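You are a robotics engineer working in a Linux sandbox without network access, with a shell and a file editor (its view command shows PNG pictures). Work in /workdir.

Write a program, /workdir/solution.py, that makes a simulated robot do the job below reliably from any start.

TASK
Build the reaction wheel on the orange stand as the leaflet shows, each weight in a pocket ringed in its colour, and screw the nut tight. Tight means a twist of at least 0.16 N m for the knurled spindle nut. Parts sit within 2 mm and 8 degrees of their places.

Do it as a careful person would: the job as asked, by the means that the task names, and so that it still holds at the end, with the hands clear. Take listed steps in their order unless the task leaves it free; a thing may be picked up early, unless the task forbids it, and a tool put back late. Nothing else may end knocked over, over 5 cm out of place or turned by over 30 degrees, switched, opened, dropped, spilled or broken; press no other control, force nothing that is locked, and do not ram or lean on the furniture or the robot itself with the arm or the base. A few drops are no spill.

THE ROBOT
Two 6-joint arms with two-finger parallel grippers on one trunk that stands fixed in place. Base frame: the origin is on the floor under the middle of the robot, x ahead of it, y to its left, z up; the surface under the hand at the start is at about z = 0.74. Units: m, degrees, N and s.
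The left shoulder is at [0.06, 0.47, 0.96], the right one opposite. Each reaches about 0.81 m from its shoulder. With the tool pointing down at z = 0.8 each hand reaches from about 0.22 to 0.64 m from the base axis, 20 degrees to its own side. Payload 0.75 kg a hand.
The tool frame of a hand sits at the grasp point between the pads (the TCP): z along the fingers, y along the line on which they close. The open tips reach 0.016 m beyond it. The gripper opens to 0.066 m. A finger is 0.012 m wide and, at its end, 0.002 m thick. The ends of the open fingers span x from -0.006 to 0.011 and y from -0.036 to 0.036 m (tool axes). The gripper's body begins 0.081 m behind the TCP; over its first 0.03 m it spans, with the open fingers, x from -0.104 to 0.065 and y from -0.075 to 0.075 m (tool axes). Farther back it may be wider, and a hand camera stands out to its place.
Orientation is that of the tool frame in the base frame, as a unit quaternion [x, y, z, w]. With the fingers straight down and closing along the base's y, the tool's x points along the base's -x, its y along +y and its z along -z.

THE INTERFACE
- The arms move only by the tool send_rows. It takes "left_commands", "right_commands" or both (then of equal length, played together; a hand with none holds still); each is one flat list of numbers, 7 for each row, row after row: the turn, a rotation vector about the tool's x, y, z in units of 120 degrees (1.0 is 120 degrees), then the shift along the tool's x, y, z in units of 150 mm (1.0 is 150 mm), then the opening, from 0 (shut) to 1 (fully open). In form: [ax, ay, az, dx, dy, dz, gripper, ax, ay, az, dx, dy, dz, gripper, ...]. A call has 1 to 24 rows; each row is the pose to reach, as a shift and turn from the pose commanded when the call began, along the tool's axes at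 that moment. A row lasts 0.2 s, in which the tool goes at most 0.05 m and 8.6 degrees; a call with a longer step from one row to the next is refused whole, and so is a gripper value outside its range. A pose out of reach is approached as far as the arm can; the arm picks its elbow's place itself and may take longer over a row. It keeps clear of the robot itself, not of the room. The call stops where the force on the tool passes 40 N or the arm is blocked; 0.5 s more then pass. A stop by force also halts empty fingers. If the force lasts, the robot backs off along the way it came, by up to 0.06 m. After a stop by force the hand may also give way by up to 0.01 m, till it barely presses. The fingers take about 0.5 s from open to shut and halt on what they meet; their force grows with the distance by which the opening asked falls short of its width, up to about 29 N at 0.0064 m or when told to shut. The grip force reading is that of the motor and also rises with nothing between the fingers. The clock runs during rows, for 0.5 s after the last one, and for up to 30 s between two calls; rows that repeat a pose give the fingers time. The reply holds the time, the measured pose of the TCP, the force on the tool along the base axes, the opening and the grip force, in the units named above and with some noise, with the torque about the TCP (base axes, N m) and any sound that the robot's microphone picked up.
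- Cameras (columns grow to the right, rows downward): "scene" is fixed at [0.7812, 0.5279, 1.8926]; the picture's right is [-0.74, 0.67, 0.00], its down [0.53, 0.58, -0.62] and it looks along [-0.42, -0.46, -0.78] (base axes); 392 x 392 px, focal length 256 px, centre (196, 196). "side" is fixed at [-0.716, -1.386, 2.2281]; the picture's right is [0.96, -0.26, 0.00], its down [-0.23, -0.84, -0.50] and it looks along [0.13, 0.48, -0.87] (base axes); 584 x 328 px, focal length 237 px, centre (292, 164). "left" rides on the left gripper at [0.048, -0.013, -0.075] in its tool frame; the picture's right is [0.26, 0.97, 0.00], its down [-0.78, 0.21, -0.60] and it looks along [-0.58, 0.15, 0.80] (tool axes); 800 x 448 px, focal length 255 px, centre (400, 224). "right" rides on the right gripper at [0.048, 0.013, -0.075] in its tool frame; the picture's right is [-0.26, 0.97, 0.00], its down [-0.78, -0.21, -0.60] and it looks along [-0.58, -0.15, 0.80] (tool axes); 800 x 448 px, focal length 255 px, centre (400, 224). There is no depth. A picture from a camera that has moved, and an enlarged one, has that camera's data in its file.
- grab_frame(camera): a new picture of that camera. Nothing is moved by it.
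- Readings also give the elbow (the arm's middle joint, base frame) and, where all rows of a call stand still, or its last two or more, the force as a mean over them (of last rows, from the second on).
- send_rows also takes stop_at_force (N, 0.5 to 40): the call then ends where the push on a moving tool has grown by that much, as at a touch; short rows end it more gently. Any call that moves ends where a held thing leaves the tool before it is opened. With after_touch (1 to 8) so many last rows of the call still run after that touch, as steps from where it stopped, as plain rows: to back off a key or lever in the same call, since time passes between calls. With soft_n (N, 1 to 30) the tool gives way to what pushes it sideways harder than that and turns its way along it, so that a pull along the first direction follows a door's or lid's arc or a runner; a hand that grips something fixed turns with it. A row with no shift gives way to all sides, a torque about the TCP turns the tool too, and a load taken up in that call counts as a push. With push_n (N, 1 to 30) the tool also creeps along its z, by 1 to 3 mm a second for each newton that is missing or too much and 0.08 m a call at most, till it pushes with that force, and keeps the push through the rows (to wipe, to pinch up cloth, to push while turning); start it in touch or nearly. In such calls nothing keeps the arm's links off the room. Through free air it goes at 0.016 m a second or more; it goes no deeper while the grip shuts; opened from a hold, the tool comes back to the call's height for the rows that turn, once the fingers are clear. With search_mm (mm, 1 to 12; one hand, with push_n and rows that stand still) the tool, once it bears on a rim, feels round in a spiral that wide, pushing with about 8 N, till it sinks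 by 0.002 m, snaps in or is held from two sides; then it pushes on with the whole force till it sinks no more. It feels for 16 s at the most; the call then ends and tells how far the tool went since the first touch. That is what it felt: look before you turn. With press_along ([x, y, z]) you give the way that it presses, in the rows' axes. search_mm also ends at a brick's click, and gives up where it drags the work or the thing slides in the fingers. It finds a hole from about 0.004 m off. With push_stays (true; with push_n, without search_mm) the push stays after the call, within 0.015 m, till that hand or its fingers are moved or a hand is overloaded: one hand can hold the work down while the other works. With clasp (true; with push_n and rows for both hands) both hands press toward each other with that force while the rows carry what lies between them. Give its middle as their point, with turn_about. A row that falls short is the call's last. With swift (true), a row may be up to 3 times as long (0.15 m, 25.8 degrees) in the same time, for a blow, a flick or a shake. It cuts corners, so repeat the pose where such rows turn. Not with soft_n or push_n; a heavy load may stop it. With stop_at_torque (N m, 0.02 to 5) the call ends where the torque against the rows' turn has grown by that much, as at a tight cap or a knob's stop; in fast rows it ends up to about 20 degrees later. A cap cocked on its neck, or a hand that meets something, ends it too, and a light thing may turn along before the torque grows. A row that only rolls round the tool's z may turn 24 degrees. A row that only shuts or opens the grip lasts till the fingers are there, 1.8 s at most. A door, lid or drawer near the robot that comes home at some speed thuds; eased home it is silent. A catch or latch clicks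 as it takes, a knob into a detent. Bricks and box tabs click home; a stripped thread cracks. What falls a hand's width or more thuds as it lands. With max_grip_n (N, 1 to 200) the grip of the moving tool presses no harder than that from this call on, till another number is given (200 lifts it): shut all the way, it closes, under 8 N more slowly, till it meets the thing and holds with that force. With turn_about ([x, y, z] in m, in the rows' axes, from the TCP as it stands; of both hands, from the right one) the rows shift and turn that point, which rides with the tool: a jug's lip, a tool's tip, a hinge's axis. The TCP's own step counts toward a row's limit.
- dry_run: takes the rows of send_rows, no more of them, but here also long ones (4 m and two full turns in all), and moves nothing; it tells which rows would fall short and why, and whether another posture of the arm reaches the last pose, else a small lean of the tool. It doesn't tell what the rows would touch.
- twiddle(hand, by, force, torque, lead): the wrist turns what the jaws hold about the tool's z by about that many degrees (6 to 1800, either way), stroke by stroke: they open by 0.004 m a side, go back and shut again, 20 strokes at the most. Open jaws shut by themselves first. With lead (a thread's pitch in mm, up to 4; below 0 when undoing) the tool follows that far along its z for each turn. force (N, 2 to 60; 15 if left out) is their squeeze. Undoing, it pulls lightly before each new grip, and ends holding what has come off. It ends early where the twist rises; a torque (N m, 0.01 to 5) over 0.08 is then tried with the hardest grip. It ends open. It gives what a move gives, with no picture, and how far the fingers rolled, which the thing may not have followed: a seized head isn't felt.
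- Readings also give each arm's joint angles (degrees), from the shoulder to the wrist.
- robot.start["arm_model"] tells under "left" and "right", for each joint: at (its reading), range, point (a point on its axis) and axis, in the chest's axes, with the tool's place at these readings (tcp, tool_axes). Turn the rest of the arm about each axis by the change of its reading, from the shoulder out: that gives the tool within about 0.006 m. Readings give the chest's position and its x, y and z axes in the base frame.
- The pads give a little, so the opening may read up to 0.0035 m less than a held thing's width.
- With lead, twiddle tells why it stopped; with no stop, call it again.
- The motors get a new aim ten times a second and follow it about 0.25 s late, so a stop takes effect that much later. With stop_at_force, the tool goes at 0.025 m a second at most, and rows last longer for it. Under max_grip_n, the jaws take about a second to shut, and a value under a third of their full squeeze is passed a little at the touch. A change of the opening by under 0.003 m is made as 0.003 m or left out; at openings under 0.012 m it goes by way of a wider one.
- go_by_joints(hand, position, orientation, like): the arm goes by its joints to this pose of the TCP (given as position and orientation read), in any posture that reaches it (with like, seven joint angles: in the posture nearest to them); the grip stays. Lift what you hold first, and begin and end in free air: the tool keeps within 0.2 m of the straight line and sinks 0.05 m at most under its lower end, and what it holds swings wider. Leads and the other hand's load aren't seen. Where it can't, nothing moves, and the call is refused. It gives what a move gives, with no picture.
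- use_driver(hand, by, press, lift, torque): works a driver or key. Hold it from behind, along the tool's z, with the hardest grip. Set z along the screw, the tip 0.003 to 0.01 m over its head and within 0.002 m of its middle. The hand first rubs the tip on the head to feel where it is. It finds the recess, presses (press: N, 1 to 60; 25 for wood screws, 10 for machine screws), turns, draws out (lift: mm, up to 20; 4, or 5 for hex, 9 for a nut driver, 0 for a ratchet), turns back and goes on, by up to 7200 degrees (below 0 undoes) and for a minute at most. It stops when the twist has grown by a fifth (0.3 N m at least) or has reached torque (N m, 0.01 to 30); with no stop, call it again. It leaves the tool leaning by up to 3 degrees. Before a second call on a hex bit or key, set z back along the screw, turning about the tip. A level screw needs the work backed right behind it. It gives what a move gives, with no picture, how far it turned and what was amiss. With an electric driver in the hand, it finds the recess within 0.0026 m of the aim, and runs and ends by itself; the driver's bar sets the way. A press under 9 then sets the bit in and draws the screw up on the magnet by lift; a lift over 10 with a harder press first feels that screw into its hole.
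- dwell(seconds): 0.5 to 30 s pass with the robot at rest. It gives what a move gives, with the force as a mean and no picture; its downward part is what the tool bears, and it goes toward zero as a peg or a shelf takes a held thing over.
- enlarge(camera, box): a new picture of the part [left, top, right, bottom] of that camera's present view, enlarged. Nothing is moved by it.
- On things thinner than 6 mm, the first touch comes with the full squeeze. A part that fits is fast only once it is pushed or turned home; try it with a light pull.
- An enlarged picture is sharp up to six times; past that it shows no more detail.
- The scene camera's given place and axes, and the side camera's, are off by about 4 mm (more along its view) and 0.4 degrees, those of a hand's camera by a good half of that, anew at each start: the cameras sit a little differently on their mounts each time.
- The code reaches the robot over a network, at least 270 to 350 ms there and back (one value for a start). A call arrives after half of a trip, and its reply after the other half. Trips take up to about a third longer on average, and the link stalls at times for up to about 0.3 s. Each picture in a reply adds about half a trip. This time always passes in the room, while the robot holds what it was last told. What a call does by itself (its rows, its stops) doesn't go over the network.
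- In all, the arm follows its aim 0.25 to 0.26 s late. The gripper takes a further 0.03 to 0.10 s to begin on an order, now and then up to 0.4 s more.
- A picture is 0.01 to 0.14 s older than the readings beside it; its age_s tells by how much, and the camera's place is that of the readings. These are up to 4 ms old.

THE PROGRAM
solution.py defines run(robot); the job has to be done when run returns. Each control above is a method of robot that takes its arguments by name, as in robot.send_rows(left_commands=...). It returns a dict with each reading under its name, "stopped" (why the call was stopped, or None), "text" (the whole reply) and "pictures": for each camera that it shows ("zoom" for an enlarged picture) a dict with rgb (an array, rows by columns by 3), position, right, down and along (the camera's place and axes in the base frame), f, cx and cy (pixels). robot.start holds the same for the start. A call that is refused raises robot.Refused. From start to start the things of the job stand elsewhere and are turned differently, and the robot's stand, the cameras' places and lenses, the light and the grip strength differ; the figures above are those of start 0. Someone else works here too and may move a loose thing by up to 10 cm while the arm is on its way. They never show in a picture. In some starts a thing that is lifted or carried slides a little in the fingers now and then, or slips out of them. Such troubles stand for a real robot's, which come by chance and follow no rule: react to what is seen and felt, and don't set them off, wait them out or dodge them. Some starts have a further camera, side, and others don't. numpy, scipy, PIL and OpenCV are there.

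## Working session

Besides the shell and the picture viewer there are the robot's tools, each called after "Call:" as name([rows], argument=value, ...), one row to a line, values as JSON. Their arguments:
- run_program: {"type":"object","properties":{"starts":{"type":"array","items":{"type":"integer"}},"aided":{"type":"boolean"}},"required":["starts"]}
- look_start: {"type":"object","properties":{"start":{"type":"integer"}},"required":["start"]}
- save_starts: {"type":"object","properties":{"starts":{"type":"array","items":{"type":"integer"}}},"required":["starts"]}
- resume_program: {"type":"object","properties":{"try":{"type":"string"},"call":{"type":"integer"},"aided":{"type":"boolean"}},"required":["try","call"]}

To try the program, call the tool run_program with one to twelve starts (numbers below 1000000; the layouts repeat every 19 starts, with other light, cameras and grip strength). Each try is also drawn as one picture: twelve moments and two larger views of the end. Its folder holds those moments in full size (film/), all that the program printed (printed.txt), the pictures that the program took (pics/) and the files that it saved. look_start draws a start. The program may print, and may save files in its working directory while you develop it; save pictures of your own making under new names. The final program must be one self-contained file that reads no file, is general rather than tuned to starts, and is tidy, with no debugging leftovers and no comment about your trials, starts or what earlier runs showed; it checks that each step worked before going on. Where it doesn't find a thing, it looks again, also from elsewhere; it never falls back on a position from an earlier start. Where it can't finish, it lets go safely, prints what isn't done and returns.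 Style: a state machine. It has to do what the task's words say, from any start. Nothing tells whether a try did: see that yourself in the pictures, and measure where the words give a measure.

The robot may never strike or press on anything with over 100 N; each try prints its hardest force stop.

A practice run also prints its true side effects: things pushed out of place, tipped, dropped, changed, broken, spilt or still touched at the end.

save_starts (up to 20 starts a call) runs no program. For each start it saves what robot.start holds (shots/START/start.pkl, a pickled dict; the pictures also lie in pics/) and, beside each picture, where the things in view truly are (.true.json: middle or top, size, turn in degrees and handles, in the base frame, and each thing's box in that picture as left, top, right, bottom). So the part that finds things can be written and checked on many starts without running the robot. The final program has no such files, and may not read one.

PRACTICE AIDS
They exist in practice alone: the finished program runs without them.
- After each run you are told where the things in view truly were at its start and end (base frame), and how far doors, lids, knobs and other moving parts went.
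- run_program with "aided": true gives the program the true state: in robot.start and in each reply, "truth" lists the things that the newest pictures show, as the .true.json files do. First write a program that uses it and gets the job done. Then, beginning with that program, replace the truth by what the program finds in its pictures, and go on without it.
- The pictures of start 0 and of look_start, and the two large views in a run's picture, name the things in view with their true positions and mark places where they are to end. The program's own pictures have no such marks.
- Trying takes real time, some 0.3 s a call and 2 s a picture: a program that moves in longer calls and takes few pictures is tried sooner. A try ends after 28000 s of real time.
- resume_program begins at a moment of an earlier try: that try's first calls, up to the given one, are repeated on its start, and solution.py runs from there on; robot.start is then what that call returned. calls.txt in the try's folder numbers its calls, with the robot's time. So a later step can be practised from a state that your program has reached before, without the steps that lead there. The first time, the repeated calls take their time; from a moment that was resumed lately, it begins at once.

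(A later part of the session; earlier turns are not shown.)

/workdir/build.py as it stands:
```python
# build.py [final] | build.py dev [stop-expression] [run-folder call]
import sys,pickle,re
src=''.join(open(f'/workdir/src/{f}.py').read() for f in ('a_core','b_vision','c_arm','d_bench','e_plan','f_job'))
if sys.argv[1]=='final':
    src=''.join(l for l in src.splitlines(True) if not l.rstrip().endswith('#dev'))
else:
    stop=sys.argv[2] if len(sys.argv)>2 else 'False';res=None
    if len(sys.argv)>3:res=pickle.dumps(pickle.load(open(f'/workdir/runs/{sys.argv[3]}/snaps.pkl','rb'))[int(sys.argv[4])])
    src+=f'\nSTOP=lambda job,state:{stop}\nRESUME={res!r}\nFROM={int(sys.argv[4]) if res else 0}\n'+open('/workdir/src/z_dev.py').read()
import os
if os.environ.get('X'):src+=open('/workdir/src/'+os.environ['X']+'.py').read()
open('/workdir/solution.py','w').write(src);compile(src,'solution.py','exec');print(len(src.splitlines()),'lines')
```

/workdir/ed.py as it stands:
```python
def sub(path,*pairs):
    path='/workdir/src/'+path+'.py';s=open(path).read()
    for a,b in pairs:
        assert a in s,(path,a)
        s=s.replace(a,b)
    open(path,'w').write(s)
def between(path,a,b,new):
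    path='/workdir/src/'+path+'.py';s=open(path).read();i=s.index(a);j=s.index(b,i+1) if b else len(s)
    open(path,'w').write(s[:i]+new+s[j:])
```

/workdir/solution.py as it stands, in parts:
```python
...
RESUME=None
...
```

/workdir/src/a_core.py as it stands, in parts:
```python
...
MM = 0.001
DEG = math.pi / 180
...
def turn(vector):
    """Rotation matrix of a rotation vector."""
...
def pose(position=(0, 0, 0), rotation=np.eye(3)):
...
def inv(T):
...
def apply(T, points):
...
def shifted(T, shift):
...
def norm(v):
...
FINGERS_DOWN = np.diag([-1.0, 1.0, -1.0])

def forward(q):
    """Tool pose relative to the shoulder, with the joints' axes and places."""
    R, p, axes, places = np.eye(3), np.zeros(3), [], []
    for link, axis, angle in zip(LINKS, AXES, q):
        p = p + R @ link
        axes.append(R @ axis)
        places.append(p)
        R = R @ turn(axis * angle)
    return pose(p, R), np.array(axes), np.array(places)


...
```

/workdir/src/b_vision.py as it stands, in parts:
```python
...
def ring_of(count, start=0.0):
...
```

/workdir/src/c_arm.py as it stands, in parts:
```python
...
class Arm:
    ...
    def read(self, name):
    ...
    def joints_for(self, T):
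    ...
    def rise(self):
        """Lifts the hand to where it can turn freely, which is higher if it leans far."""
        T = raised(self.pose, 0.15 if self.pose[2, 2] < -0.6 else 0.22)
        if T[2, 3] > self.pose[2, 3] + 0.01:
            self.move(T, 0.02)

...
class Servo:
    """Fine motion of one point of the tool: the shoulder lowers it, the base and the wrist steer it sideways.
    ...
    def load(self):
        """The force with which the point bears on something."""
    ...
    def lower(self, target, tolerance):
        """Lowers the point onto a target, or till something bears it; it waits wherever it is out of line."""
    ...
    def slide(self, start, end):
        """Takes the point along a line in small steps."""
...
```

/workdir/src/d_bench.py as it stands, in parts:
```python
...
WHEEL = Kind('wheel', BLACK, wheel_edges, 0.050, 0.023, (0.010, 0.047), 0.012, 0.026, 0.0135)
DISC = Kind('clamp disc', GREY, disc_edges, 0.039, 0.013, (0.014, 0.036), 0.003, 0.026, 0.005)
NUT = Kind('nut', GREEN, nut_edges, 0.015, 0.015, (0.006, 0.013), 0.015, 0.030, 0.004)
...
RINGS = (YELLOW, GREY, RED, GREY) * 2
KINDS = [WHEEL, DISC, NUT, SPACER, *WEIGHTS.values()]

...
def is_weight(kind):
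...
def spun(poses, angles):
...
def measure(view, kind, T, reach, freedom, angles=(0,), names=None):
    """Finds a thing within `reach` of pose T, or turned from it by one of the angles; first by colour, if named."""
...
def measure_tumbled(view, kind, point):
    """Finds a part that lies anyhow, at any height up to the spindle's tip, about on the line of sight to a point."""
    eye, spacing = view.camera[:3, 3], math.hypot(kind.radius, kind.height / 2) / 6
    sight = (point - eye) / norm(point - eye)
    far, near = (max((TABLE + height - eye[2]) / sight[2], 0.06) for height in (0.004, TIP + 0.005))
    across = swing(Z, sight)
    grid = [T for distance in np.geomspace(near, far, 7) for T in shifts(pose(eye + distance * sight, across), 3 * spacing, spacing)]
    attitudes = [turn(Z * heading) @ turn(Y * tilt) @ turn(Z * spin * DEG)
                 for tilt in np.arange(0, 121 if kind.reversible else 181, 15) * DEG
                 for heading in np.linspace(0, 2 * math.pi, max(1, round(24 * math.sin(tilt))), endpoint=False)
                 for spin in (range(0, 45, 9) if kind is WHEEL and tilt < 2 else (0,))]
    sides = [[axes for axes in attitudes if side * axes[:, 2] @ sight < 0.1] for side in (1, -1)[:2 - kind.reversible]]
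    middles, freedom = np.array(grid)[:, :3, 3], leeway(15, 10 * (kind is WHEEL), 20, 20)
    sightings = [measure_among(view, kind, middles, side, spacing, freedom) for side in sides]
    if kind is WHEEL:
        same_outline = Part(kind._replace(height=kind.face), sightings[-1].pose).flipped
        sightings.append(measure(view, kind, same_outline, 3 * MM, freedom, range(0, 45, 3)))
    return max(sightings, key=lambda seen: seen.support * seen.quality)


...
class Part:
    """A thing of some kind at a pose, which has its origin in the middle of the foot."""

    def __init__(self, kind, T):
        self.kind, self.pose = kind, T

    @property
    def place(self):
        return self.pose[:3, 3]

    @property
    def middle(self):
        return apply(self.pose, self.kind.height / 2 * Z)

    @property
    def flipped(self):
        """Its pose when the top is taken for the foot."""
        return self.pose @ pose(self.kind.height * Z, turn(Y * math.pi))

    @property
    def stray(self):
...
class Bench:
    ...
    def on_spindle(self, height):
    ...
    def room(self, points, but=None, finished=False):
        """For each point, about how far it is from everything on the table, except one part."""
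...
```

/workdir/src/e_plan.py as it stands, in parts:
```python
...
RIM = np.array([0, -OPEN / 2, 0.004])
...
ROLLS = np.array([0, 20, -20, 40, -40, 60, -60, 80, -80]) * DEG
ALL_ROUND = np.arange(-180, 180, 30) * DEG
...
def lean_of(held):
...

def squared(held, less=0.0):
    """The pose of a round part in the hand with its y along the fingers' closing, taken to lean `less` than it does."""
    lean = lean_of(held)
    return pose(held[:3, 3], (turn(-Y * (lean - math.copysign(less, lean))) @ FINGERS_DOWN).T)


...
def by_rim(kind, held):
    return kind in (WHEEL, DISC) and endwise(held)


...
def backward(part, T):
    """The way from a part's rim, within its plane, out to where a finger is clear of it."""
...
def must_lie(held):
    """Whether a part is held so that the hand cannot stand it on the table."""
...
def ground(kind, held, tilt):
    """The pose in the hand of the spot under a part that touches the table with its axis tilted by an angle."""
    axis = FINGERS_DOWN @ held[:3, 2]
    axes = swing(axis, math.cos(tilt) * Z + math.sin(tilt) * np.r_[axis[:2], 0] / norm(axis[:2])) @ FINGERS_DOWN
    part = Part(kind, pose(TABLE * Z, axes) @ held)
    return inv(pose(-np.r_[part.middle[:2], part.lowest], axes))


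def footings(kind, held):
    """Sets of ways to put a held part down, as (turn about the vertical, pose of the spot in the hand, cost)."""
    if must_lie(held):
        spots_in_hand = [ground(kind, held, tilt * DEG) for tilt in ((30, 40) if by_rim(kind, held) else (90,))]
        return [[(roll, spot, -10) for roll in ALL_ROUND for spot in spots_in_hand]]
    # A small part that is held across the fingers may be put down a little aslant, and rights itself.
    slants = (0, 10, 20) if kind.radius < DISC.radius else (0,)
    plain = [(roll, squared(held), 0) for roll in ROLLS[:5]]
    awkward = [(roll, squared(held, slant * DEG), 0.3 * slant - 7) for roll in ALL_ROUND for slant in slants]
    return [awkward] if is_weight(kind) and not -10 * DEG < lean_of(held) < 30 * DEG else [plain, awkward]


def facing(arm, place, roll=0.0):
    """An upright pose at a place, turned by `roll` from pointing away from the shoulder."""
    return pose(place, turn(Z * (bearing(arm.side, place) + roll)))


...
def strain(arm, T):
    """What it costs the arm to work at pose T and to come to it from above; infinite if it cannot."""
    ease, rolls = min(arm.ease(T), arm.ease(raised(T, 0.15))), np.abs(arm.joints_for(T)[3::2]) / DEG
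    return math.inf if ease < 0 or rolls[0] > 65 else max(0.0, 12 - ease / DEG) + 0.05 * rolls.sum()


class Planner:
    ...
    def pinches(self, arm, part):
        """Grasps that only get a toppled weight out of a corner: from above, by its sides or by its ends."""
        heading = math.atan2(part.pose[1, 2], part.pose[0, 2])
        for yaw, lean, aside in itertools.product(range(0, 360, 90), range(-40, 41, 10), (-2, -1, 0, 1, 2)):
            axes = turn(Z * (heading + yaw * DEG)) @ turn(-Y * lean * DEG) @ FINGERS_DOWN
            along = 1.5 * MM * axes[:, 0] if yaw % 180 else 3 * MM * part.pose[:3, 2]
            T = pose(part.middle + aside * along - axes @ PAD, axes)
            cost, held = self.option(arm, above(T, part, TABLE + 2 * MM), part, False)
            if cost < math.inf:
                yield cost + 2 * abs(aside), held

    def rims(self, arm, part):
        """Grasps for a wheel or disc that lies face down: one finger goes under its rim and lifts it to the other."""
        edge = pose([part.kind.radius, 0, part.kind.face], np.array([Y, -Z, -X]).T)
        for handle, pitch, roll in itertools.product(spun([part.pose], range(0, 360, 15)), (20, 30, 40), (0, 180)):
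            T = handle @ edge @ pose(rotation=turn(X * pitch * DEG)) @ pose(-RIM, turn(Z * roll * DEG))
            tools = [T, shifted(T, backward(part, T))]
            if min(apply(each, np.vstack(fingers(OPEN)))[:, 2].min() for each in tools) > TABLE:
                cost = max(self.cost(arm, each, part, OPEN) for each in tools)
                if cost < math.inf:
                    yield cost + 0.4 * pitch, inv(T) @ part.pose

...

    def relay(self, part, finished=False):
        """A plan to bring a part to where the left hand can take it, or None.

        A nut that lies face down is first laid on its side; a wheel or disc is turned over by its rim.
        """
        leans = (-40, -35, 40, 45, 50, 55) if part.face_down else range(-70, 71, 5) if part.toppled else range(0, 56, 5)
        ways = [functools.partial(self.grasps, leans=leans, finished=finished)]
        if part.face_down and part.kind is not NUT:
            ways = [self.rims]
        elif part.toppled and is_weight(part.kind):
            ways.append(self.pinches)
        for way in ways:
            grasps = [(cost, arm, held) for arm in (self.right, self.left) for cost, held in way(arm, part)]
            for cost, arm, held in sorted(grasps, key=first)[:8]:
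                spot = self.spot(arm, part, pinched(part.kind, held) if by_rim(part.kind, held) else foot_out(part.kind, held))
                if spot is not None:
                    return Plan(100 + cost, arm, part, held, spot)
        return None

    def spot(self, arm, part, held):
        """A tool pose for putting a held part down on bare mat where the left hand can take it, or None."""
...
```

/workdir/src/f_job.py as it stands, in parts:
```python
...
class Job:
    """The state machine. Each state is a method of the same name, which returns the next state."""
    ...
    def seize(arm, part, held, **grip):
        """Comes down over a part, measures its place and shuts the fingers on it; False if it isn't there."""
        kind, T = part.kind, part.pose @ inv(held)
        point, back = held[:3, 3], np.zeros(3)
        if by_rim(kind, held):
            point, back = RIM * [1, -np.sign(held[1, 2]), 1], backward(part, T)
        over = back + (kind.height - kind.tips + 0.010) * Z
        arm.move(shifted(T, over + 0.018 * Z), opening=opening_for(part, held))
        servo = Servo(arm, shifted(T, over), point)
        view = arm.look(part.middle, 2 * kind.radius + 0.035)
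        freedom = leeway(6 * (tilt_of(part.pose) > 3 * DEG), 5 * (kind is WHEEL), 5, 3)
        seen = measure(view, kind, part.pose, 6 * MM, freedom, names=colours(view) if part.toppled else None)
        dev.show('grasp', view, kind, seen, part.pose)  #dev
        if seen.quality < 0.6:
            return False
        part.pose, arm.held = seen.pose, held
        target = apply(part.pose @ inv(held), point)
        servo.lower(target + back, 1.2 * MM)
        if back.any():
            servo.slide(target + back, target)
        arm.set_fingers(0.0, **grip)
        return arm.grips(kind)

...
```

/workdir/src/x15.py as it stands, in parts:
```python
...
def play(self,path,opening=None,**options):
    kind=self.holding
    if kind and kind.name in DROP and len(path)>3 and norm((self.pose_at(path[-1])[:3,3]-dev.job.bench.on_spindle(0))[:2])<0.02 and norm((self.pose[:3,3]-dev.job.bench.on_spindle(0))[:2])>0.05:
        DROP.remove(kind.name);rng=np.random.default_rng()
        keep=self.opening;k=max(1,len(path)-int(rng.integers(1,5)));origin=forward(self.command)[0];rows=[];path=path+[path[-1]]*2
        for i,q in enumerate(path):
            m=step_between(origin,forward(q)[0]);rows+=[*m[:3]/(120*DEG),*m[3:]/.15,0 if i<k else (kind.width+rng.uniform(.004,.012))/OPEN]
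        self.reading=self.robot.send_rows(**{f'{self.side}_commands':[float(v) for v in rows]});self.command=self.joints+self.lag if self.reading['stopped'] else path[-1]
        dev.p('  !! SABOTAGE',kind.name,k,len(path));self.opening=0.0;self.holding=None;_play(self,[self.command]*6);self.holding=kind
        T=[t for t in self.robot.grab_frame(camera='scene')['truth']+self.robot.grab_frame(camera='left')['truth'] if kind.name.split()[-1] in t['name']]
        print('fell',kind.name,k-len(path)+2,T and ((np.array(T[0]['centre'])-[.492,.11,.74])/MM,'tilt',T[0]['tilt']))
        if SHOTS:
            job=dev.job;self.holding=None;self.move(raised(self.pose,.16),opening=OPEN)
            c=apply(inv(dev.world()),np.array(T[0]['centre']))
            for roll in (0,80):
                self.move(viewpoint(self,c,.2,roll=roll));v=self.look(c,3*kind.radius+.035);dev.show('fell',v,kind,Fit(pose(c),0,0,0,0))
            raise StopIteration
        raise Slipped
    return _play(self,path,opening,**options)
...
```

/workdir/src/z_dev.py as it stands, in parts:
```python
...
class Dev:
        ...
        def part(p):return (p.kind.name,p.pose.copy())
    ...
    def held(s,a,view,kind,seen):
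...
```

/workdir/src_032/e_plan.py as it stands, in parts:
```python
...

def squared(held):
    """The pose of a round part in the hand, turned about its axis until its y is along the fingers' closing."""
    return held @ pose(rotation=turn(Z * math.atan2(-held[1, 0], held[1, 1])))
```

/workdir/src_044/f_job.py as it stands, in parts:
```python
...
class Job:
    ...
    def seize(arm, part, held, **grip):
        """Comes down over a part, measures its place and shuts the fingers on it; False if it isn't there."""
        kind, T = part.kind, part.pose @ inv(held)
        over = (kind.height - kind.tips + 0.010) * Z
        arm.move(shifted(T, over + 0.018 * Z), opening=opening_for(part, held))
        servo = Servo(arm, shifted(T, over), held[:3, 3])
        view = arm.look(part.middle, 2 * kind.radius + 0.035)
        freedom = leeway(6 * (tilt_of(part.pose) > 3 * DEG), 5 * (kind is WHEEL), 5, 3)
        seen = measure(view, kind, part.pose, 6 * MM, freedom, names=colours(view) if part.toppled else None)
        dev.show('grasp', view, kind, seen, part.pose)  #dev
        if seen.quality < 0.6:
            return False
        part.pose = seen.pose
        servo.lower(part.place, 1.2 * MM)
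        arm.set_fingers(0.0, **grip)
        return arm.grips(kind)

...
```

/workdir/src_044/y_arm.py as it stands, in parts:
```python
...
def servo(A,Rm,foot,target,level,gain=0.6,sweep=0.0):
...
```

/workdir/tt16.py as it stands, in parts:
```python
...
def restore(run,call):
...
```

View /workdir/tmp/m.png

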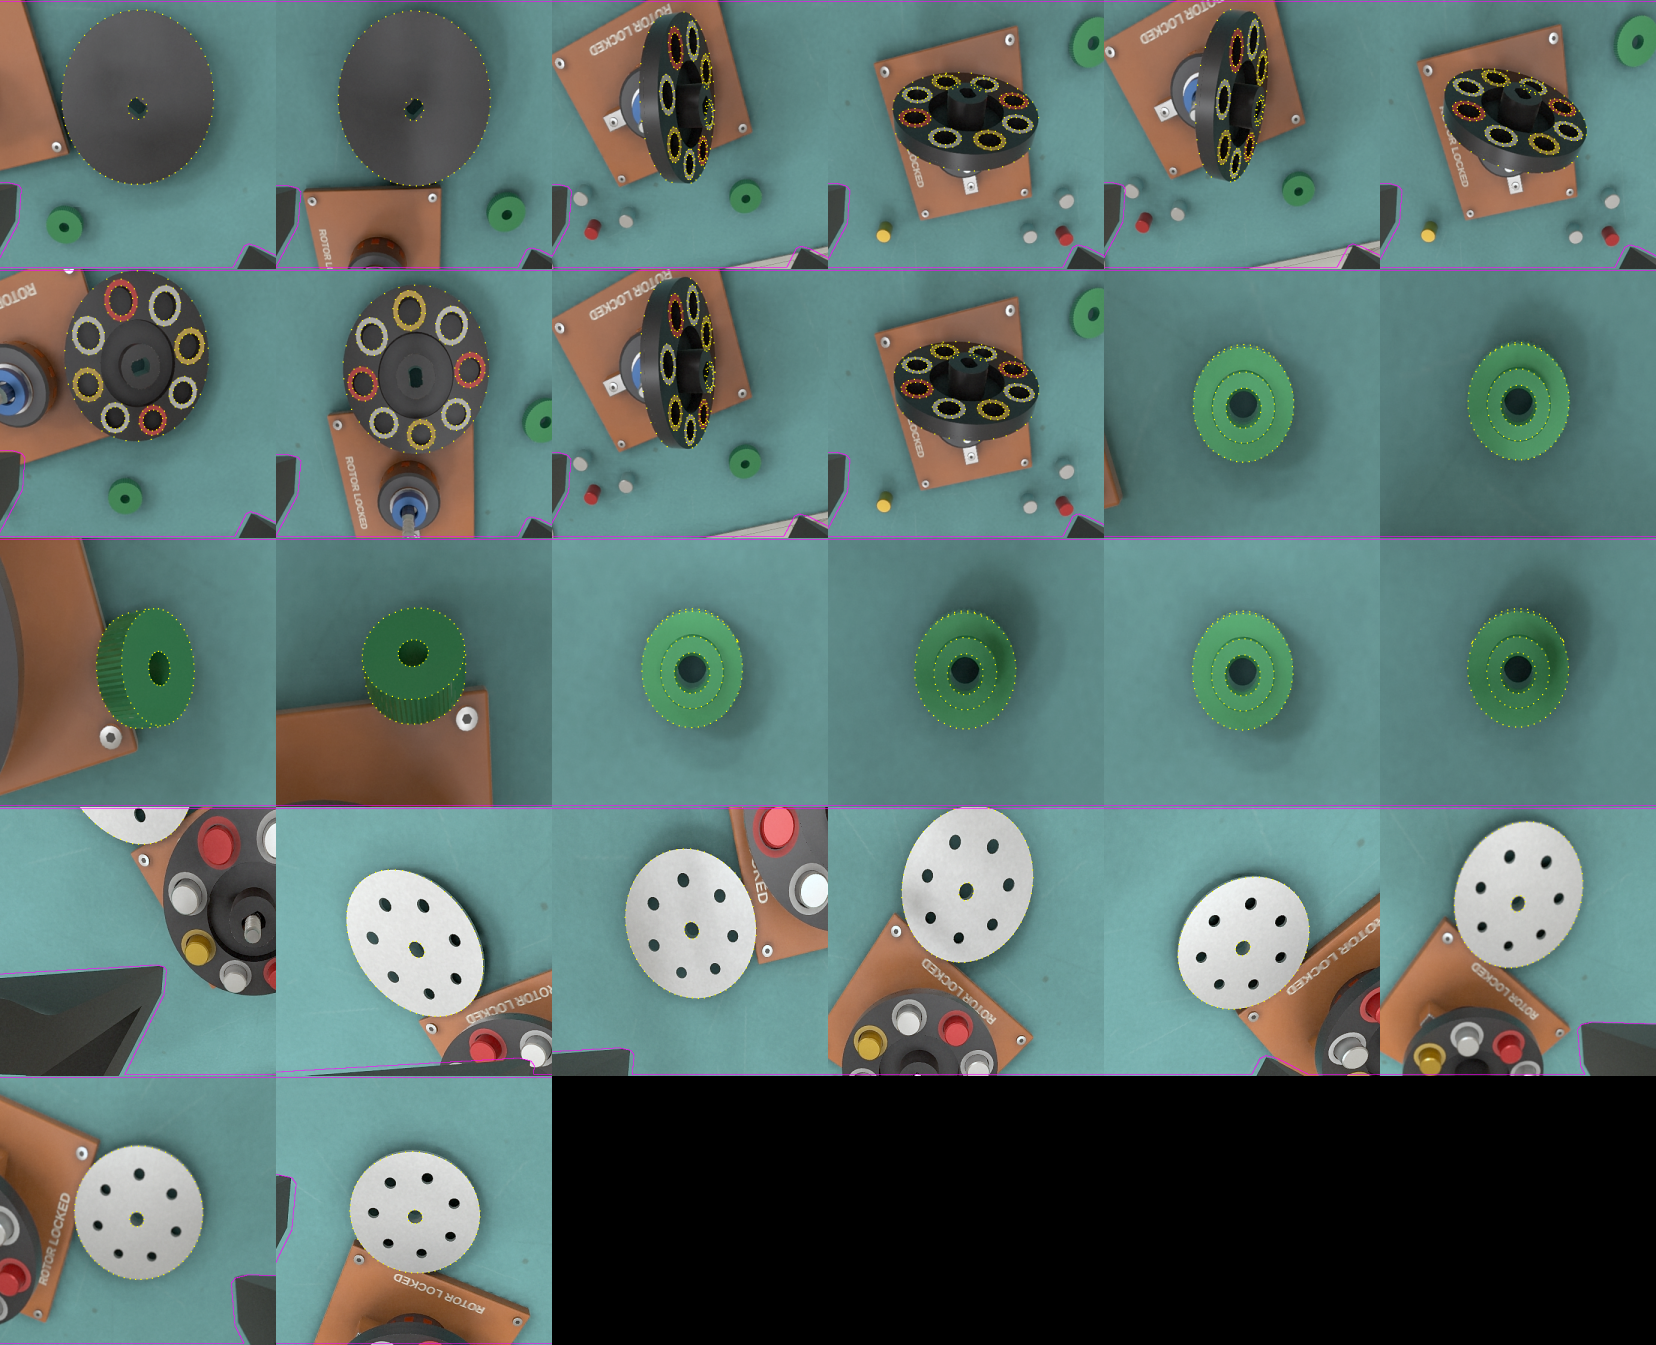

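```bash
cd /workdir && cat > tt19.py <<'E'
exec(open('/workdir/tt16.py').read())
rng=np.random.default_rng(int(sys.argv[2]) if len(sys.argv)>2 else 0)
def snap(run,kind):
    S=pickle.load(open(f'/workdir/runs/{run}/snaps.pkl','rb'))
    return [c for c,(n,d) in S.items() if n=='MOUNT' and d['arms']['left']['holding']==kind.name][0]
kind=dict(w=WHEEL,d=DISC,n=NUT)[sys.argv[1][0]];mode=sys.argv[1][1:]
for run in ('035_start2','035_start3','035_start7','035_start0'):
    b,P=restore(run,snap(run,kind))
    for a in range(0,360,60):
        u=turn(Z*(a+rng.uniform(-30,30))*DEG)@X
        if mode=='steep':
            p=Part(kind,pose(b.on_spindle(.060)+.029*u,turn(np.cross(Z,u)*69*DEG)));p.pose=shifted(p.pose,p.place-p.middle)
        else:
            for r in np.arange(.07,.3,.004):
                c=b.on_spindle(0)+r*u
                if b.room(c[None]+.005*Z+kind.radius*ring_of(24)).min()>.003:break
            c=c+u*rng.uniform(0,.03)
            p=Part(kind,pose(c,turn(Z*rng.uniform(0,6))));
            if mode=='side':p.pose=pose(c+kind.radius*Z,p.pose[:3,:3]@turn(Y*90*DEG))
            else:p.pose=p.flipped
        b.loose.append(p);t=time.time();pl=P.relay(p);s='%s %s '%(run[4:],(p.middle-b.on_spindle(0))/MM)
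        if pl:
            T=p.pose@inv(pl.held);s+='%s cost %.0f lean %.0f q %s -> %s lean %.0f q %s'%(pl.arm.side,pl.cost,math.acos(-T[2,2])/DEG,(pl.arm.joints_for(T)/DEG).round()[3:],((pl.spot[:3,3]-b.on_spindle(0))/MM).round(),math.acos(min(1,-pl.spot[2,2]))/DEG,(pl.arm.joints_for(pl.spot)/DEG).round()[3:])
        print(s,'%.0fs'%(time.time()-t));b.loose.pop()
E
python3 tt19.py d > tmp/a.txt & python3 tt19.py w > tmp/b.txt; wait; cat tmp/a.txt; echo; cat tmp/b.txt
```

```text
start2 [303.   43.8   6.5]  0s
start2 [118.6  71.3   6.5]  0s
start2 [-90.1 122.3   6.5] left cost 117 lean 60 q [-43.  96.  56.] -> [-200.   63.   54.] lean 50 q [ 14. 103. -72.] 0s
start2 [-120.8  -59.2    6.5] right cost 116 lean 60 q [-58.  79.  20.] -> [-201.  -19.   54.] lean 50 q [ 61.  61. -18.] 0s
start2 [ -16.5 -109.8    6.5] right cost 116 lean 60 q [-60.  74.  17.] -> [-104. -119.   54.] lean 50 q [ 50.  92. -27.] 0s
start2 [  24.9 -133.6    6.5] left cost 119 lean 50 q [54. 60.  0.] -> [-165. -120.   54.] lean 50 q [ 45.  91. 155.] 0s
start3 [112.2 -23.9   6.5]  0s
start3 [112.8  86.4   6.5]  0s
start3 [-85.  113.1   6.5] left cost 117 lean 60 q [-47.  90.  56.] -> [-196.   62.   54.] lean 50 q [ 14. 101. -71.] 0s
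start3 [-117.9  -64.9    6.5] left cost 117 lean 60 q [ 57.  82. -34.] -> [-179.   10.   54.] lean 50 q [ 30.  96. 128.] 0s
start3 [ -40.3 -119.     6.5] left cost 116 lean 60 q [ 63.  72. -19.] -> [-198. -136.   54.] lean 50 q [ 45.  89. 155.] 0s
start3 [  97.2 -103.2    6.5] right cost 119 lean 50 q [56. 39.  6.] -> [-167.  -99.   54.] lean 50 q [-61.  56.  23.] 0s
start7 [192.7  -2.9   6.5] left cost 120 lean 50 q [-52.  28. -19.] -> [ 83. 174.  54.] lean 50 q [ -61.   58. -152.] 0s
start7 [ 89.2 112.    6.5] left cost 120 lean 50 q [-62.  56.  26.] -> [ 78. 263.  54.] lean 50 q [ -45.   85. -145.] 0s
start7 [-79.4 110.6   6.5] left cost 117 lean 60 q [-39. 102.  53.] -> [-167.  156.   54.] lean 50 q [ 29.  85. -65.] 0s
start7 [-103.5  -44.8    6.5] left cost 117 lean 60 q [ 57.  86. -36.] -> [-234. -129.   54.] lean 50 q [ 47.  87. 149.] 0s
start7 [-117.1  -82.1    6.5] right cost 116 lean 60 q [ 61.  82. -23.] -> [-271.  -65.   54.] lean 50 q [-45.  87.  32.] 0s
start7 [  34.8 -135.9    6.5] right cost 120 lean 50 q [ 62.  51. -11.] -> [-159.  -94.   54.] lean 50 q [-45.  90.  28.] 0s
start0 [104.9 -18.2   6.5] left cost 128 lean 50 q [-61.  56.   8.] -> [ 85. 216.  54.] lean 50 q [ -65.   60. -150.] 0s
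start0 [ 24.7 114.3   6.5] left cost 120 lean 50 q [-50.  85.  36.] -> [ -6. 241.  54.] lean 50 q [ -35.  101. -125.] 0s
start0 [-51.  113.    6.5] left cost 117 lean 60 q [-49.  97.  49.] -> [-161.  127.   54.] lean 50 q [ 26.  89. -62.] 0s
start0 [-106.6   -9.     6.5] left cost 116 lean 60 q [ 46.  97. -39.] -> [-90. 123.  54.] lean 50 q [-34.  97.  59.] 0s
start0 [-114.7 -103.2    6.5] right cost 116 lean 60 q [-56.  87.  27.] -> [-198. -140.   54.] lean 50 q [ 49.  82. -37.] 0s
start0 [  14.2 -128.1    6.5] left cost 119 lean 50 q [55. 55. -4.] -> [-159. -110.   54.] lean 50 q [ 59.  59. 153.] 0s

start2 [116.9  16.9  11.5]  0s
start2 [128.9  77.4  11.5] left cost 120 lean 50 q [-64.  51.  18.] -> [ 76. 249.  71.] lean 50 q [ -47.   89. -146.] 0s
start2 [-94.9 128.7  11.5] left cost 117 lean 60 q [-41.  97.  56.] -> [-32. 217.  71.] lean 50 q [ 30.  99. -54.] 0s
start2 [-131.5  -64.5   11.5] right cost 116 lean 60 q [-58.  80.  22.] -> [-164.   36.   71.] lean 50 q [63. 34.  5.] 0s
start2 [ -18.3 -121.6   11.5] left cost 121 lean 50 q [ 56.  63. -11.] -> [-189.  -51.   71.] lean 50 q [ 32. 108. 135.] 0s
start2 [  27.1 -145.4   11.5] left cost 121 lean 50 q [62. 42. -1.] -> [-189.  -51.   71.] lean 50 q [ 32. 108. 135.] 0s
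start3 [123.9 -26.4  11.5]  0s
start3 [122.3  93.7  11.5]  0s
start3 [-89.8 119.5  11.5] left cost 117 lean 60 q [-45.  91.  57.] -> [-64. 227.  71.] lean 50 q [ 14. 105. -70.] 0s
start3 [-145.9  -80.4   11.5] right cost 116 lean 60 q [-59.  80.  24.] -> [-243.  -60.   71.] lean 50 q [ 61.  59. -29.] 0s
start3 [ -44.1 -130.4   11.5] right cost 120 lean 50 q [ 54.  72. -26.] -> [-301.  -38.   71.] lean 50 q [-59.  59.  20.] 0s
start3 [ 105.4 -111.9   11.5] right cost 127 lean 50 q [58. 40.  3.] -> [-131.   93.   71.] lean 50 q [  1.  20. -95.] 0s
start7 [136.7  -2.   11.5]  0s
start7 [ 94.2 118.2  11.5] left cost 116 lean 60 q [-60.  79.  29.] -> [ 22. 203.  71.] lean 50 q [ 46.  83. -39.] 0s
start7 [-86.4 120.4  11.5] left cost 117 lean 60 q [-38. 103.  54.] -> [-10. 203.  71.] lean 50 q [ 32. 102. -52.] 0s
start7 [-114.5  -49.6   11.5] right cost 116 lean 60 q [-61.  77.  22.] -> [-225.  -57.   71.] lean 50 q [ 61.  59. -22.] 0s
start7 [-169.5 -118.8   11.5] right cost 116 lean 60 q [-52.  92.  35.] -> [-190.  -22.   71.] lean 50 q [ 58.  63. -13.] 0s
start7 [  37.8 -147.5   11.5] right cost 122 lean 50 q [-59.  53.  16.] -> [-191.  -77.   71.] lean 50 q [ 61.  59. -23.] 0s
start0 [132.5 -23.   11.5]  0s
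start0 [ 27.3 126.   11.5] left cost 117 lean 60 q [-64.  79.  42.] -> [-20. 210.  71.] lean 50 q [ 28. 103. -51.] 0s
start0 [-55.9 123.9  11.5] left cost 117 lean 60 q [-48.  98.  50.] -> [-183.   66.   71.] lean 50 q [ 12. 106. -71.] 0s
start0 [-178.3  -15.    11.5] left cost 117 lean 60 q [ 49.  87. -47.] -> [-135.  142.   71.] lean 50 q [-32.  93.  64.] 0s
start0 [-200.9 -180.7   11.5] right cost 118 lean 60 q [-64.  69.  52.] -> [-185.  -52.   71.] lean 50 q [ 60.  61. -18.] 0s
start0 [  27.4 -247.4   11.5] right cost 117 lean 60 q [ 65.  76. -31.] -> [-257.  -24.   71.] lean 50 q [-55.  63.  19.] 0s
```

```bash
cd /workdir && python3 - <<'E'
from ed import *
sub('e_plan',("""    return math.inf if ease < 0 or rolls[0] > 65 else max""","""    return math.inf if ease < 0 or rolls[0] > (100 if leans_far(T) else 65) else max"""))
sub('c_arm',("0.15 if self.pose[2, 2] < -0.6 else 0.22","0.22 if leans_far(self.pose) else 0.15"))
sub('a_core',("""def forward(q)""","""def leans_far(T):
    return T[2, 2] > -math.cos(48 * DEG)


def forward(q)"""))
E
python3 build.py dev "job.setbacks>16"; python3 tt19.py d > tmp/a.txt & python3 tt19.py n > tmp/b.txt; wait; cat tmp/a.txt | awk 'NR%6==1||NR%6==2'; echo; cat tmp/b.txt; echo;  python3 tt19.py wsteep > tmp/a.txt & python3 tt19.py nside > tmp/b.txt; wait; head -12 tmp/a.txt; echo; head -18 tmp/b.txt
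```

```text
1935 lines
start2 [303.   43.8   6.5]  0s
start2 [118.6  71.3   6.5] left cost 118 lean 60 q [-80.  53.  32.] -> [ 92. 224.  54.] lean 50 q [ -63.   59. -150.] 0s
start3 [112.2 -23.9   6.5]  0s
start3 [112.8  86.4   6.5] left cost 119 lean 60 q [-99.  41.  45.] -> [ 61. 222.  54.] lean 50 q [ -47.   84. -141.] 0s
start7 [192.7  -2.9   6.5] left cost 120 lean 50 q [-52.  28. -19.] -> [ 83. 174.  54.] lean 50 q [ -61.   58. -152.] 0s
start7 [ 89.2 112.    6.5] left cost 117 lean 60 q [-73.  61.  36.] -> [ 78. 263.  54.] lean 50 q [ -45.   85. -145.] 0s
start0 [104.9 -18.2   6.5] right cost 124 lean 60 q [59. 25. 23.] -> [-159. -105.   54.] lean 50 q [-59.  59.  27.] 0s
start0 [ 24.7 114.3   6.5] left cost 117 lean 60 q [-65.  77.  41.] -> [-60. 193.  54.] lean 50 q [ 66.  56. -48.] 0s

start2 [81.3 11.7  7.5]  0s
start2 [94.6 56.8  7.5] left cost 124 lean 50 q [-60.  59. 110.] -> [ 86. 164.  22.] lean 40 q [-40.  81. -63.] 6s
start2 [-73.5  99.7   7.5] left cost 114 lean 35 q [-35.  68. -45.] -> [-136.  126.   24.] lean 55 q [  32.   91. -150.] 0s
start2 [-95.6 -46.9   7.5] left cost 115 lean 35 q [32. 81. 59.] -> [-156.    0.   24.] lean 55 q [  35.  103. -140.] 0s
start2 [-12.9 -86.    7.5] right cost 124 lean 50 q [  72.   39. -103.] -> [-111.  -93.   22.] lean 40 q [53. 53. 75.] 3s
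start2 [  20.5 -110.     7.5] right cost 124 lean 50 q [  71.   39. -102.] -> [-111. -111.   21.] lean 40 q [54. 52. 72.] 4s
start3 [ 88.7 -18.9   7.5]  0s
start3 [90.6 69.4  7.5] left cost 124 lean 50 q [-63.  56. 115.] -> [ 54. 182.  22.] lean 40 q [-41.  73. -55.] 6s
start3 [-68.2  90.7   7.5] left cost 123 lean 35 q [-35.  68. -44.] -> [-105.  156.   24.] lean 55 q [-35.  90. 155.] 6s
start3 [-93.3 -51.4   7.5] left cost 115 lean 35 q [31. 79. 61.] -> [-174.  -51.   24.] lean 55 q [  50.   80. -130.] 0s
start3 [-32.6 -96.3   7.5] right cost 123 lean 50 q [  58.   59. -108.] -> [-107. -112.   22.] lean 40 q [51. 52. 70.] 4s
start3 [ 83.5 -88.6   7.5] right cost 121 lean 50 q [ 55.  23. -73.] -> [-107. -112.   22.] lean 40 q [51. 52. 70.] 4s
start7 [100.7  -1.5   7.5] left cost 123 lean 50 q [-55.  63.  99.] -> [ 92. 150.  21.] lean 40 q [-38.  82. -65.] 3s
start7 [76.7 96.3  7.5] left cost 123 lean 50 q [-51.  77. 116.] -> [ 74. 186.  22.] lean 40 q [-39.  76. -60.] 6s
start7 [-65.4  91.1   7.5] left cost 123 lean 35 q [-33.  69. -47.] -> [-121.  123.   24.] lean 55 q [-33.  92. 152.] 3s
start7 [-81.5 -35.3   7.5] right cost 123 lean 50 q [-54.  62. 100.] -> [-178.  -42.   22.] lean 40 q [-46.  54. -79.] 10s
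start7 [-94.1 -66.    7.5] left cost 115 lean 35 q [33. 84. 61.] -> [-154. -118.   24.] lean 55 q [  52.   90. -118.] 0s
start7 [  27.9 -108.8    7.5] right cost 123 lean 50 q [ 67.  39. -96.] -> [-154.  -84.   22.] lean 40 q [40. 81. 68.] 4s
start0 [ 81.3 -14.1   7.5]  0s
start0 [19.7 90.8  7.5] left cost 121 lean 35 q [-36.  82. -56.] -> [ 24. 171.  24.] lean 55 q [-54.  83. 132.] 3s
start0 [-41.1  91.1   7.5] left cost 120 lean 35 q [-37.  73. -48.] -> [-80. 149.  24.] lean 55 q [-37.  97. 150.] 0s
start0 [-82.7  -7.    7.5] left cost 122 lean 35 q [30. 78. 56.] -> [-143.   29.   24.] lean 55 q [  32.  100. -143.] 10s
start0 [-93.9 -84.4   7.5] left cost 123 lean 50 q [  49.   76. -116.] -> [-170. -132.   22.] lean 40 q [36. 82. 66.] 10s
start0 [  11.6 -104.2    7.5] left cost 122 lean 50 q [ 52.  64. -97.] -> [-134. -115.   21.] lean 40 q [36. 83. 67.] 7s

start2 [28.7  4.1 60. ]  2s
start2 [20.1 20.9 60. ] left cost 123 lean 9 q [-10.  79. -75.] -> [ 95. 177.  28.] lean 60 q [-100.   46.  140.] 2s
start2 [-1.2 29.  60. ] left cost 110 lean 59 q [-83.  54. -48.] -> [-44. 170.  31.] lean 10 q [-0. 31.  2.] 0s
start2 [-25.4  14.1  60. ] left cost 114 lean 29 q [ 18.  22. -28.] -> [-171.   34.   21.] lean 40 q [18. 90. 26.] 0s
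start2 [ -5.6 -28.4  60. ] right cost 113 lean 49 q [ 57.  30. -75.] -> [-194.    4.   26.] lean 20 q [ -10.   52. -142.] 1s
start2 [ 23.7 -16.7  60. ]  0s
start3 [28.8  3.2 60. ]  2s
start3 [ 8.1 27.8 60. ] left cost 109 lean 59 q [-66.  70. -54.] -> [ 50. 169.  31.] lean 10 q [-1. 41.  3.] 0s
start3 [-15.6  24.4  60. ] left cost 116 lean 29 q [-29.  23.  49.] -> [-103.  135.   21.] lean 40 q [-20.  86. -20.] 0s
start3 [-26.  -12.8  60. ] left cost 110 lean 69 q [  72.   76. -125.] -> [-146.   96.   30.] lean 0 q [-1. 39.  3.] 0s
start3 [ -5.6 -28.5  60. ] right cost 112 lean 54 q [72. 28. 85.] -> [-257.  -10.   31.] lean 15 q [ 1. 47. -5.] 0s
start3 [  0.1 -29.   60. ] right cost 110 lean 69 q [  90.   45. -118.] -> [-256.  -25.   29.] lean 0 q [ 1. 72. -5.] 0s

start2 [88.5 13.6 15. ]  0s
start2 [99.8 51.4 15. ]  0s
start2 [-81.   98.8  15. ] left cost 124 lean 50 q [  96.   43. -147.] -> [-19. 153.  13.] lean 30 q [-13.  90. -20.] 1s
start2 [-88.1 -46.7  15. ]  0s
start2 [-15.4 -93.1  15. ] right cost 121 lean 40 q [ 49.  23. -66.] -> [-113.  -88.   11.] lean 30 q [39. 53. 88.] 1s
start2 [  13.  -110.8   15. ] left cost 119 lean 55 q [  65.   56. -102.] -> [-135.  -37.   13.] lean 35 q [ 17. 102.  33.] 0s
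start3 [ 96.1 -17.6  15. ]  0s
start3 [85.1 64.3 15. ]  0s
start3 [-61.   88.5  15. ]  0s
start3 [-98.8 -56.6  15. ] left cost 119 lean 55 q [  48.   91. -120.] -> [-168.  -37.   13.] lean 35 q [17. 94. 32.] 0s
start3 [-27.4 -90.9  15. ]  0s
start3 [ 81.3 -81.4  15. ]  0s
start7 [106.5  -6.2  15. ]  0s
start7 [ 74.1 103.3  15. ] left cost 121 lean 55 q [-89.  43. 131.] -> [ 24. 159.  13.] lean 35 q [-17. 102. -31.] 0s
start7 [-70.6  96.5  15. ] left cost 129 lean 20 q [ -12.   16. -157.] -> [-18. 158.  19.] lean 50 q [-33.  97. 142.] 10s
start7 [-87.7 -39.5  15. ] left cost 120 lean 55 q [  55.   79. -125.] -> [-147.    3.   13.] lean 35 q [18. 91. 28.] 0s
start7 [-94.1 -73.5  15. ] right cost 121 lean 55 q [  95.   34. -123.] -> [-192. -146.   13.] lean 35 q [20. 99. 32.] 0s
start7 [  34.9 -106.2   15. ]  0s
```

```bash
cd /workdir && cat > p5.py <<'E'
from ed import *
sub('e_plan',
("""def squared(held, less=0.0):
    \"\"\"The pose of a round part in the hand with its y along the fingers' closing, taken to lean `less` than it does.\"\"\"
    lean = lean_of(held)
    return pose(held[:3, 3], (turn(-Y * (lean - math.copysign(less, lean))) @ FINGERS_DOWN).T)
""","""def squared(held):
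    \"\"\"The pose of a round part in the hand with its y along the fingers' closing.\"\"\"
    return pose(held[:3, 3], (turn(-Y * lean_of(held)) @ FINGERS_DOWN).T)
"""),
("""np.r_[axis[:2], 0] / norm(axis[:2]))""","""np.r_[axis[:2], 0] / (norm(axis[:2]) + 1e-9))"""),
("""        \"\"\"Grasps that only get a toppled weight out of a corner: from above, by its sides or by its ends.\"\"\"
        heading = math.atan2(part.pose[1, 2], part.pose[0, 2])
        for yaw, lean, aside in itertools.product(range(0, 360, 90), range(-40, 41, 10), (-2, -1, 0, 1, 2)):
""","""        \"\"\"Grasps that only get a small toppled part out of a corner: from above, by its sides or a weight's ends.\"\"\"
        heading = math.atan2(part.pose[1, 2], part.pose[0, 2])
        yaws, asides = ((0, 90, 180, 270), (-2, -1, 0, 1, 2)) if is_weight(part.kind) else ((0, 180), (0,))
        for yaw, lean, aside in itertools.product(yaws, range(-40, 41, 10), asides):
"""),
("""        \"\"\"Grasps for a wheel or disc that lies face down: one finger goes under its rim and lifts it to the other.\"\"\"
        edge = pose([part.kind.radius, 0, part.kind.face], np.array([Y, -Z, -X]).T)
        for handle, pitch, roll in itertools.product(spun([part.pose], range(0, 360, 15)), (20, 30, 40), (0, 180)):
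""","""        \"\"\"Grasps for a toppled wheel or disc: one finger goes under its rim and lifts that to the other.\"\"\"
        edge = pose([part.kind.radius, 0, part.kind.face], np.array([Y, -Z, -X]).T)
        downward = part.pose if part.pose[2, 2] < 0 else part.reversed
        for handle, pitch, roll in itertools.product(spun([downward], range(0, 360, 15)), (20, 30, 40), (0, 180)):
"""),
)
between('e_plan','def footings','def facing','''def footings(kind, held):
    """Sets of ways to put a held part down, as (turn about the vertical, pose of the spot in the hand, cost)."""
    if must_lie(held):
        tilts = (30, 40) if by_rim(kind, held) else (90,) if held[2, 2] < 0.85 else (180,)
        return [[(roll, ground(kind, held, tilt * DEG), -10) for roll in ALL_ROUND for tilt in tilts]]
    # A small part that is held across the fingers may be put down aslant, and rights itself.
    tilts = range(0, 21 if is_weight(kind) else 1 if kind in FLAT else 41, 10)
    plain = [(roll, squared(held), 0) for roll in ROLLS[:5]]
    awkward = [(roll, ground(kind, held, tilt * DEG), 0.3 * tilt - 7) for roll in ALL_ROUND for tilt in tilts]
    return [awkward] if kind not in FLAT and not -10 * DEG < lean_of(held) < (30 if is_weight(kind) else 57) * DEG else [plain, awkward]


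''')
between('e_plan','    def relay','        for way in ways:','''    def relay(self, part, finished=False):
        """A plan to bring a part to where the left hand can take it, or None."""
        def leaning(leans):
            return functools.partial(self.grasps, leans=leans, finished=finished)

        if not part.toppled:
            ways = [leaning(range(0, 56, 5))]
        elif part.kind in FLAT:
            ways = [self.rims] if part.face_down else [leaning(range(-40, 56, 5)), self.rims]
        elif part.face_down:
            # The nut is turned over in two goes. The first lays it on its side, once it is where that can be done.
            ways = [leaning((-40, -35, 40, 45, 50, 55)), leaning((0, 10, 20))]
        else:
            ways = [leaning(range(-70, 71, 5)), self.pinches]
''')
sub('e_plan',("kind in (WHEEL, DISC) and endwise","kind in FLAT and endwise"))
sub('d_bench',("KINDS = [","FLAT = [WHEEL, DISC]\nKINDS = ["),
("""        same_outline = Part(kind._replace(height=kind.face), sightings[-1].pose).flipped
        sightings.append(measure(view, kind, same_outline, 3 * MM, freedom, range(0, 45, 3)))
""","""        sightings.append(measure(view, kind, Part(kind, sightings[-1].pose).reversed, 3 * MM, freedom, range(0, 45, 3)))
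"""),
("""    @property
    def stray""","""    @property
    def reversed(self):
        \"\"\"Its pose when it is turned over with its rim left in place.\"\"\"
        return self.pose @ pose(self.kind.face * Z, turn(Y * math.pi))

    @property
    def stray"""))
sub('f_job',("""        point, back = held[:3, 3], np.zeros(3)
        if by_rim(kind, held):
            point, back = RIM * [1, -np.sign(held[1, 2]), 1], backward(part, T)
""","""        back = backward(part, T) if by_rim(kind, held) else np.zeros(3)
"""),
("servo = Servo(arm, shifted(T, over), point)","servo = Servo(arm, shifted(T, over), held[:3, 3])"),
("""        target = apply(part.pose @ inv(held), point)
        servo.lower(target + back, 1.2 * MM)
        if back.any():
            servo.slide(target + back, target)
""","""        servo.lower(part.place + back, 1.2 * MM)
        if back.any():
            servo.slide(part.place + back, part.place)
"""))
E
python3 p5.py; python3 build.py dev "job.setbacks>16";  python3 tt19.py wsteep > tmp/a.txt & python3 tt19.py nside > tmp/b.txt; wait; head -12 tmp/a.txt; echo; head -18 tmp/b.txt; echo; python3 tt19.py n | awk 'NR%6==1||NR%6==2'
```

```text
1941 lines
start2 [28.7  4.1 60. ] left cost 113 lean 22 q [-22.  57.  72.] -> [ 62. 212.  71.] lean 50 q [ -46.   88. -145.] 0s
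start2 [20.1 20.9 60. ] left cost 124 lean 14 q [-14.  81. -72.] -> [ 42. 177.  29.] lean 55 q [-100.   43.  144.] 0s
start2 [-1.2 29.  60. ] left cost 110 lean 59 q [-83.  54. -48.] -> [-44. 170.  31.] lean 10 q [-0. 31.  2.] 0s
start2 [-25.4  14.1  60. ] left cost 114 lean 29 q [ 18.  22. -28.] -> [-171.   34.   21.] lean 40 q [18. 90. 26.] 0s
start2 [ -5.6 -28.4  60. ] right cost 113 lean 49 q [ 57.  30. -75.] -> [-194.    4.   26.] lean 20 q [ -10.   52. -142.] 0s
start2 [ 23.7 -16.7  60. ] right cost 113 lean 47 q [ 35.  22. -54.] -> [-207.   17.   71.] lean 50 q [-65.  32.   2.] 0s
start3 [28.8  3.2 60. ] left cost 114 lean 62 q [-73.  64. -42.] -> [ 66. 212.  71.] lean 50 q [-47.  86.  37.] 0s
start3 [ 8.1 27.8 60. ] left cost 109 lean 59 q [-66.  70. -54.] -> [ 50. 169.  31.] lean 10 q [-1. 41.  3.] 0s
start3 [-15.6  24.4  60. ] left cost 116 lean 29 q [-29.  23.  49.] -> [-103.  135.   21.] lean 40 q [-20.  86. -20.] 0s
start3 [-26.  -12.8  60. ] left cost 110 lean 69 q [  72.   76. -125.] -> [-146.   96.   30.] lean 0 q [-1. 39.  3.] 0s
start3 [ -5.6 -28.5  60. ] right cost 112 lean 54 q [72. 28. 85.] -> [-257.  -10.   31.] lean 15 q [ 1. 47. -5.] 0s
start3 [  0.1 -29.   60. ] right cost 110 lean 69 q [  90.   45. -118.] -> [-256.  -25.   29.] lean 0 q [ 1. 72. -5.] 0s

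start2 [88.5 13.6 15. ]  0s
start2 [99.8 51.4 15. ] left cost 110 lean 20 q [-9. 45. 25.] -> [ -9. 153.  27.] lean 20 q [-0. 20.  1.] 0s
start2 [-81.   98.8  15. ] left cost 124 lean 50 q [  96.   43. -147.] -> [-18. 153.  15.] lean 30 q [-12.  90. -20.] 0s
start2 [-88.1 -46.7  15. ] left cost 103 lean 10 q [ 10.  52. -57.] -> [-170.  -29.   27.] lean 10 q [-1. 35.  2.] 0s
start2 [-15.4 -93.1  15. ] right cost 121 lean 40 q [ 49.  23. -66.] -> [-112.  -91.   17.] lean 30 q [39. 53. 88.] 0s
start2 [  13.  -110.8   15. ] left cost 119 lean 55 q [  65.   56. -102.] -> [-125. -100.   17.] lean 25 q [30. 51. 95.] 0s
start3 [ 96.1 -17.6  15. ]  0s
start3 [85.1 64.3 15. ] left cost 115 lean 10 q [  9.  72. -75.] -> [ 86. 151.  27.] lean 10 q [-1. 48.  3.] 0s
start3 [-61.   88.5  15. ] left cost 101 lean 10 q [  5.  34. -22.] -> [-40. 169.  27.] lean 10 q [-1. 29.  3.] 0s
start3 [-98.8 -56.6  15. ] left cost 119 lean 55 q [  48.   91. -120.] -> [-166.  -37.   13.] lean 35 q [13. 99. 26.] 0s
start3 [-27.4 -90.9  15. ] right cost 104 lean 30 q [-4. 27.  4.] -> [-133. -119.   27.] lean 30 q [-38.  25.  64.] 0s
start3 [ 81.3 -81.4  15. ]  0s
start7 [106.5  -6.2  15. ]  0s
start7 [ 74.1 103.3  15. ] left cost 121 lean 55 q [-89.  43. 131.] -> [ 90. 183.  13.] lean 35 q [-34.  75. -64.] 0s
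start7 [-70.6  96.5  15. ] left cost 123 lean 20 q [-10.  18.  21.] -> [ -8. 157.  19.] lean 30 q [-11.  91. -21.] 0s
start7 [-87.7 -39.5  15. ] left cost 120 lean 55 q [  55.   79. -125.] -> [-146.    3.   13.] lean 35 q [14. 95. 22.] 0s
start7 [-94.1 -73.5  15. ] right cost 121 lean 55 q [  95.   34. -123.] -> [-156.  -24.   13.] lean 35 q [-37.  58. -89.] 0s
start7 [  34.9 -106.2   15. ] right cost 103 lean 30 q [-20.  41.  44.] -> [-147. -117.   27.] lean 30 q [ 43.  25. -69.] 0s

start2 [81.3 11.7  7.5]  0s
start2 [94.6 56.8  7.5] left cost 124 lean 50 q [-60.  59. 110.] -> [ 86. 164.  22.] lean 40 q [-40.  81. -63.] 4s
start3 [ 88.7 -18.9   7.5]  0s
start3 [90.6 69.4  7.5] left cost 124 lean 50 q [-63.  56. 115.] -> [ 54. 182.  22.] lean 40 q [-41.  73. -55.] 5s
start7 [100.7  -1.5   7.5] left cost 123 lean 50 q [-55.  63.  99.] -> [ 92. 150.  21.] lean 40 q [-38.  82. -65.] 2s
start7 [76.7 96.3  7.5] left cost 123 lean 50 q [-51.  77. 116.] -> [ 74. 186.  22.] lean 40 q [-39.  76. -60.] 5s
start0 [ 81.3 -14.1   7.5]  0s
start0 [19.7 90.8  7.5] left cost 121 lean 35 q [-36.  82. -56.] -> [ 24. 171.  24.] lean 55 q [-54.  83. 132.] 3s
```

```bash
cd /workdir && sed -i 's/leaning((0, 10, 20))\]/leaning((0, 10, 20, 30))]/' src/e_plan.py && python3 - <<'E'
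s=open('/workdir/src/x15.py').read()
s=s[:s.index("        if SHOTS:")]+s[s.index("        raise Slipped"):]
s=s.replace("print('fell',kind.name,k-len(path)+2,T and ((np.array(T[0]['centre'])-[.492,.11,.74])/MM,'tilt',T[0]['tilt']))","dev.p('  !! fell',kind.name,T and ((np.array(T[0]['centre'])-[.492,.11,.74])/MM).tolist().__repr__()[:0],T and (np.array(T[0]['centre'])-[.492,.11,.74])/MM,T and T[0]['tilt'])")
s=s.replace("dev.p('  !! SABOTAGE',kind.name,k,len(path));","")
s+='''DROP=[] if RESUME else ['wheel']*2+['clamp disc']*2+['nut']*2
_init=Job.__init__
def init(self,robot):_init(self,robot);self.empty_pockets=[]
Job.__init__=init
'''
open('/workdir/src/x16.py','w').write(s)
E
X=x16 python3 build.py dev "job.setbacks>16 or state.name=='START_NUT'"
```

```text
1962 lines
```

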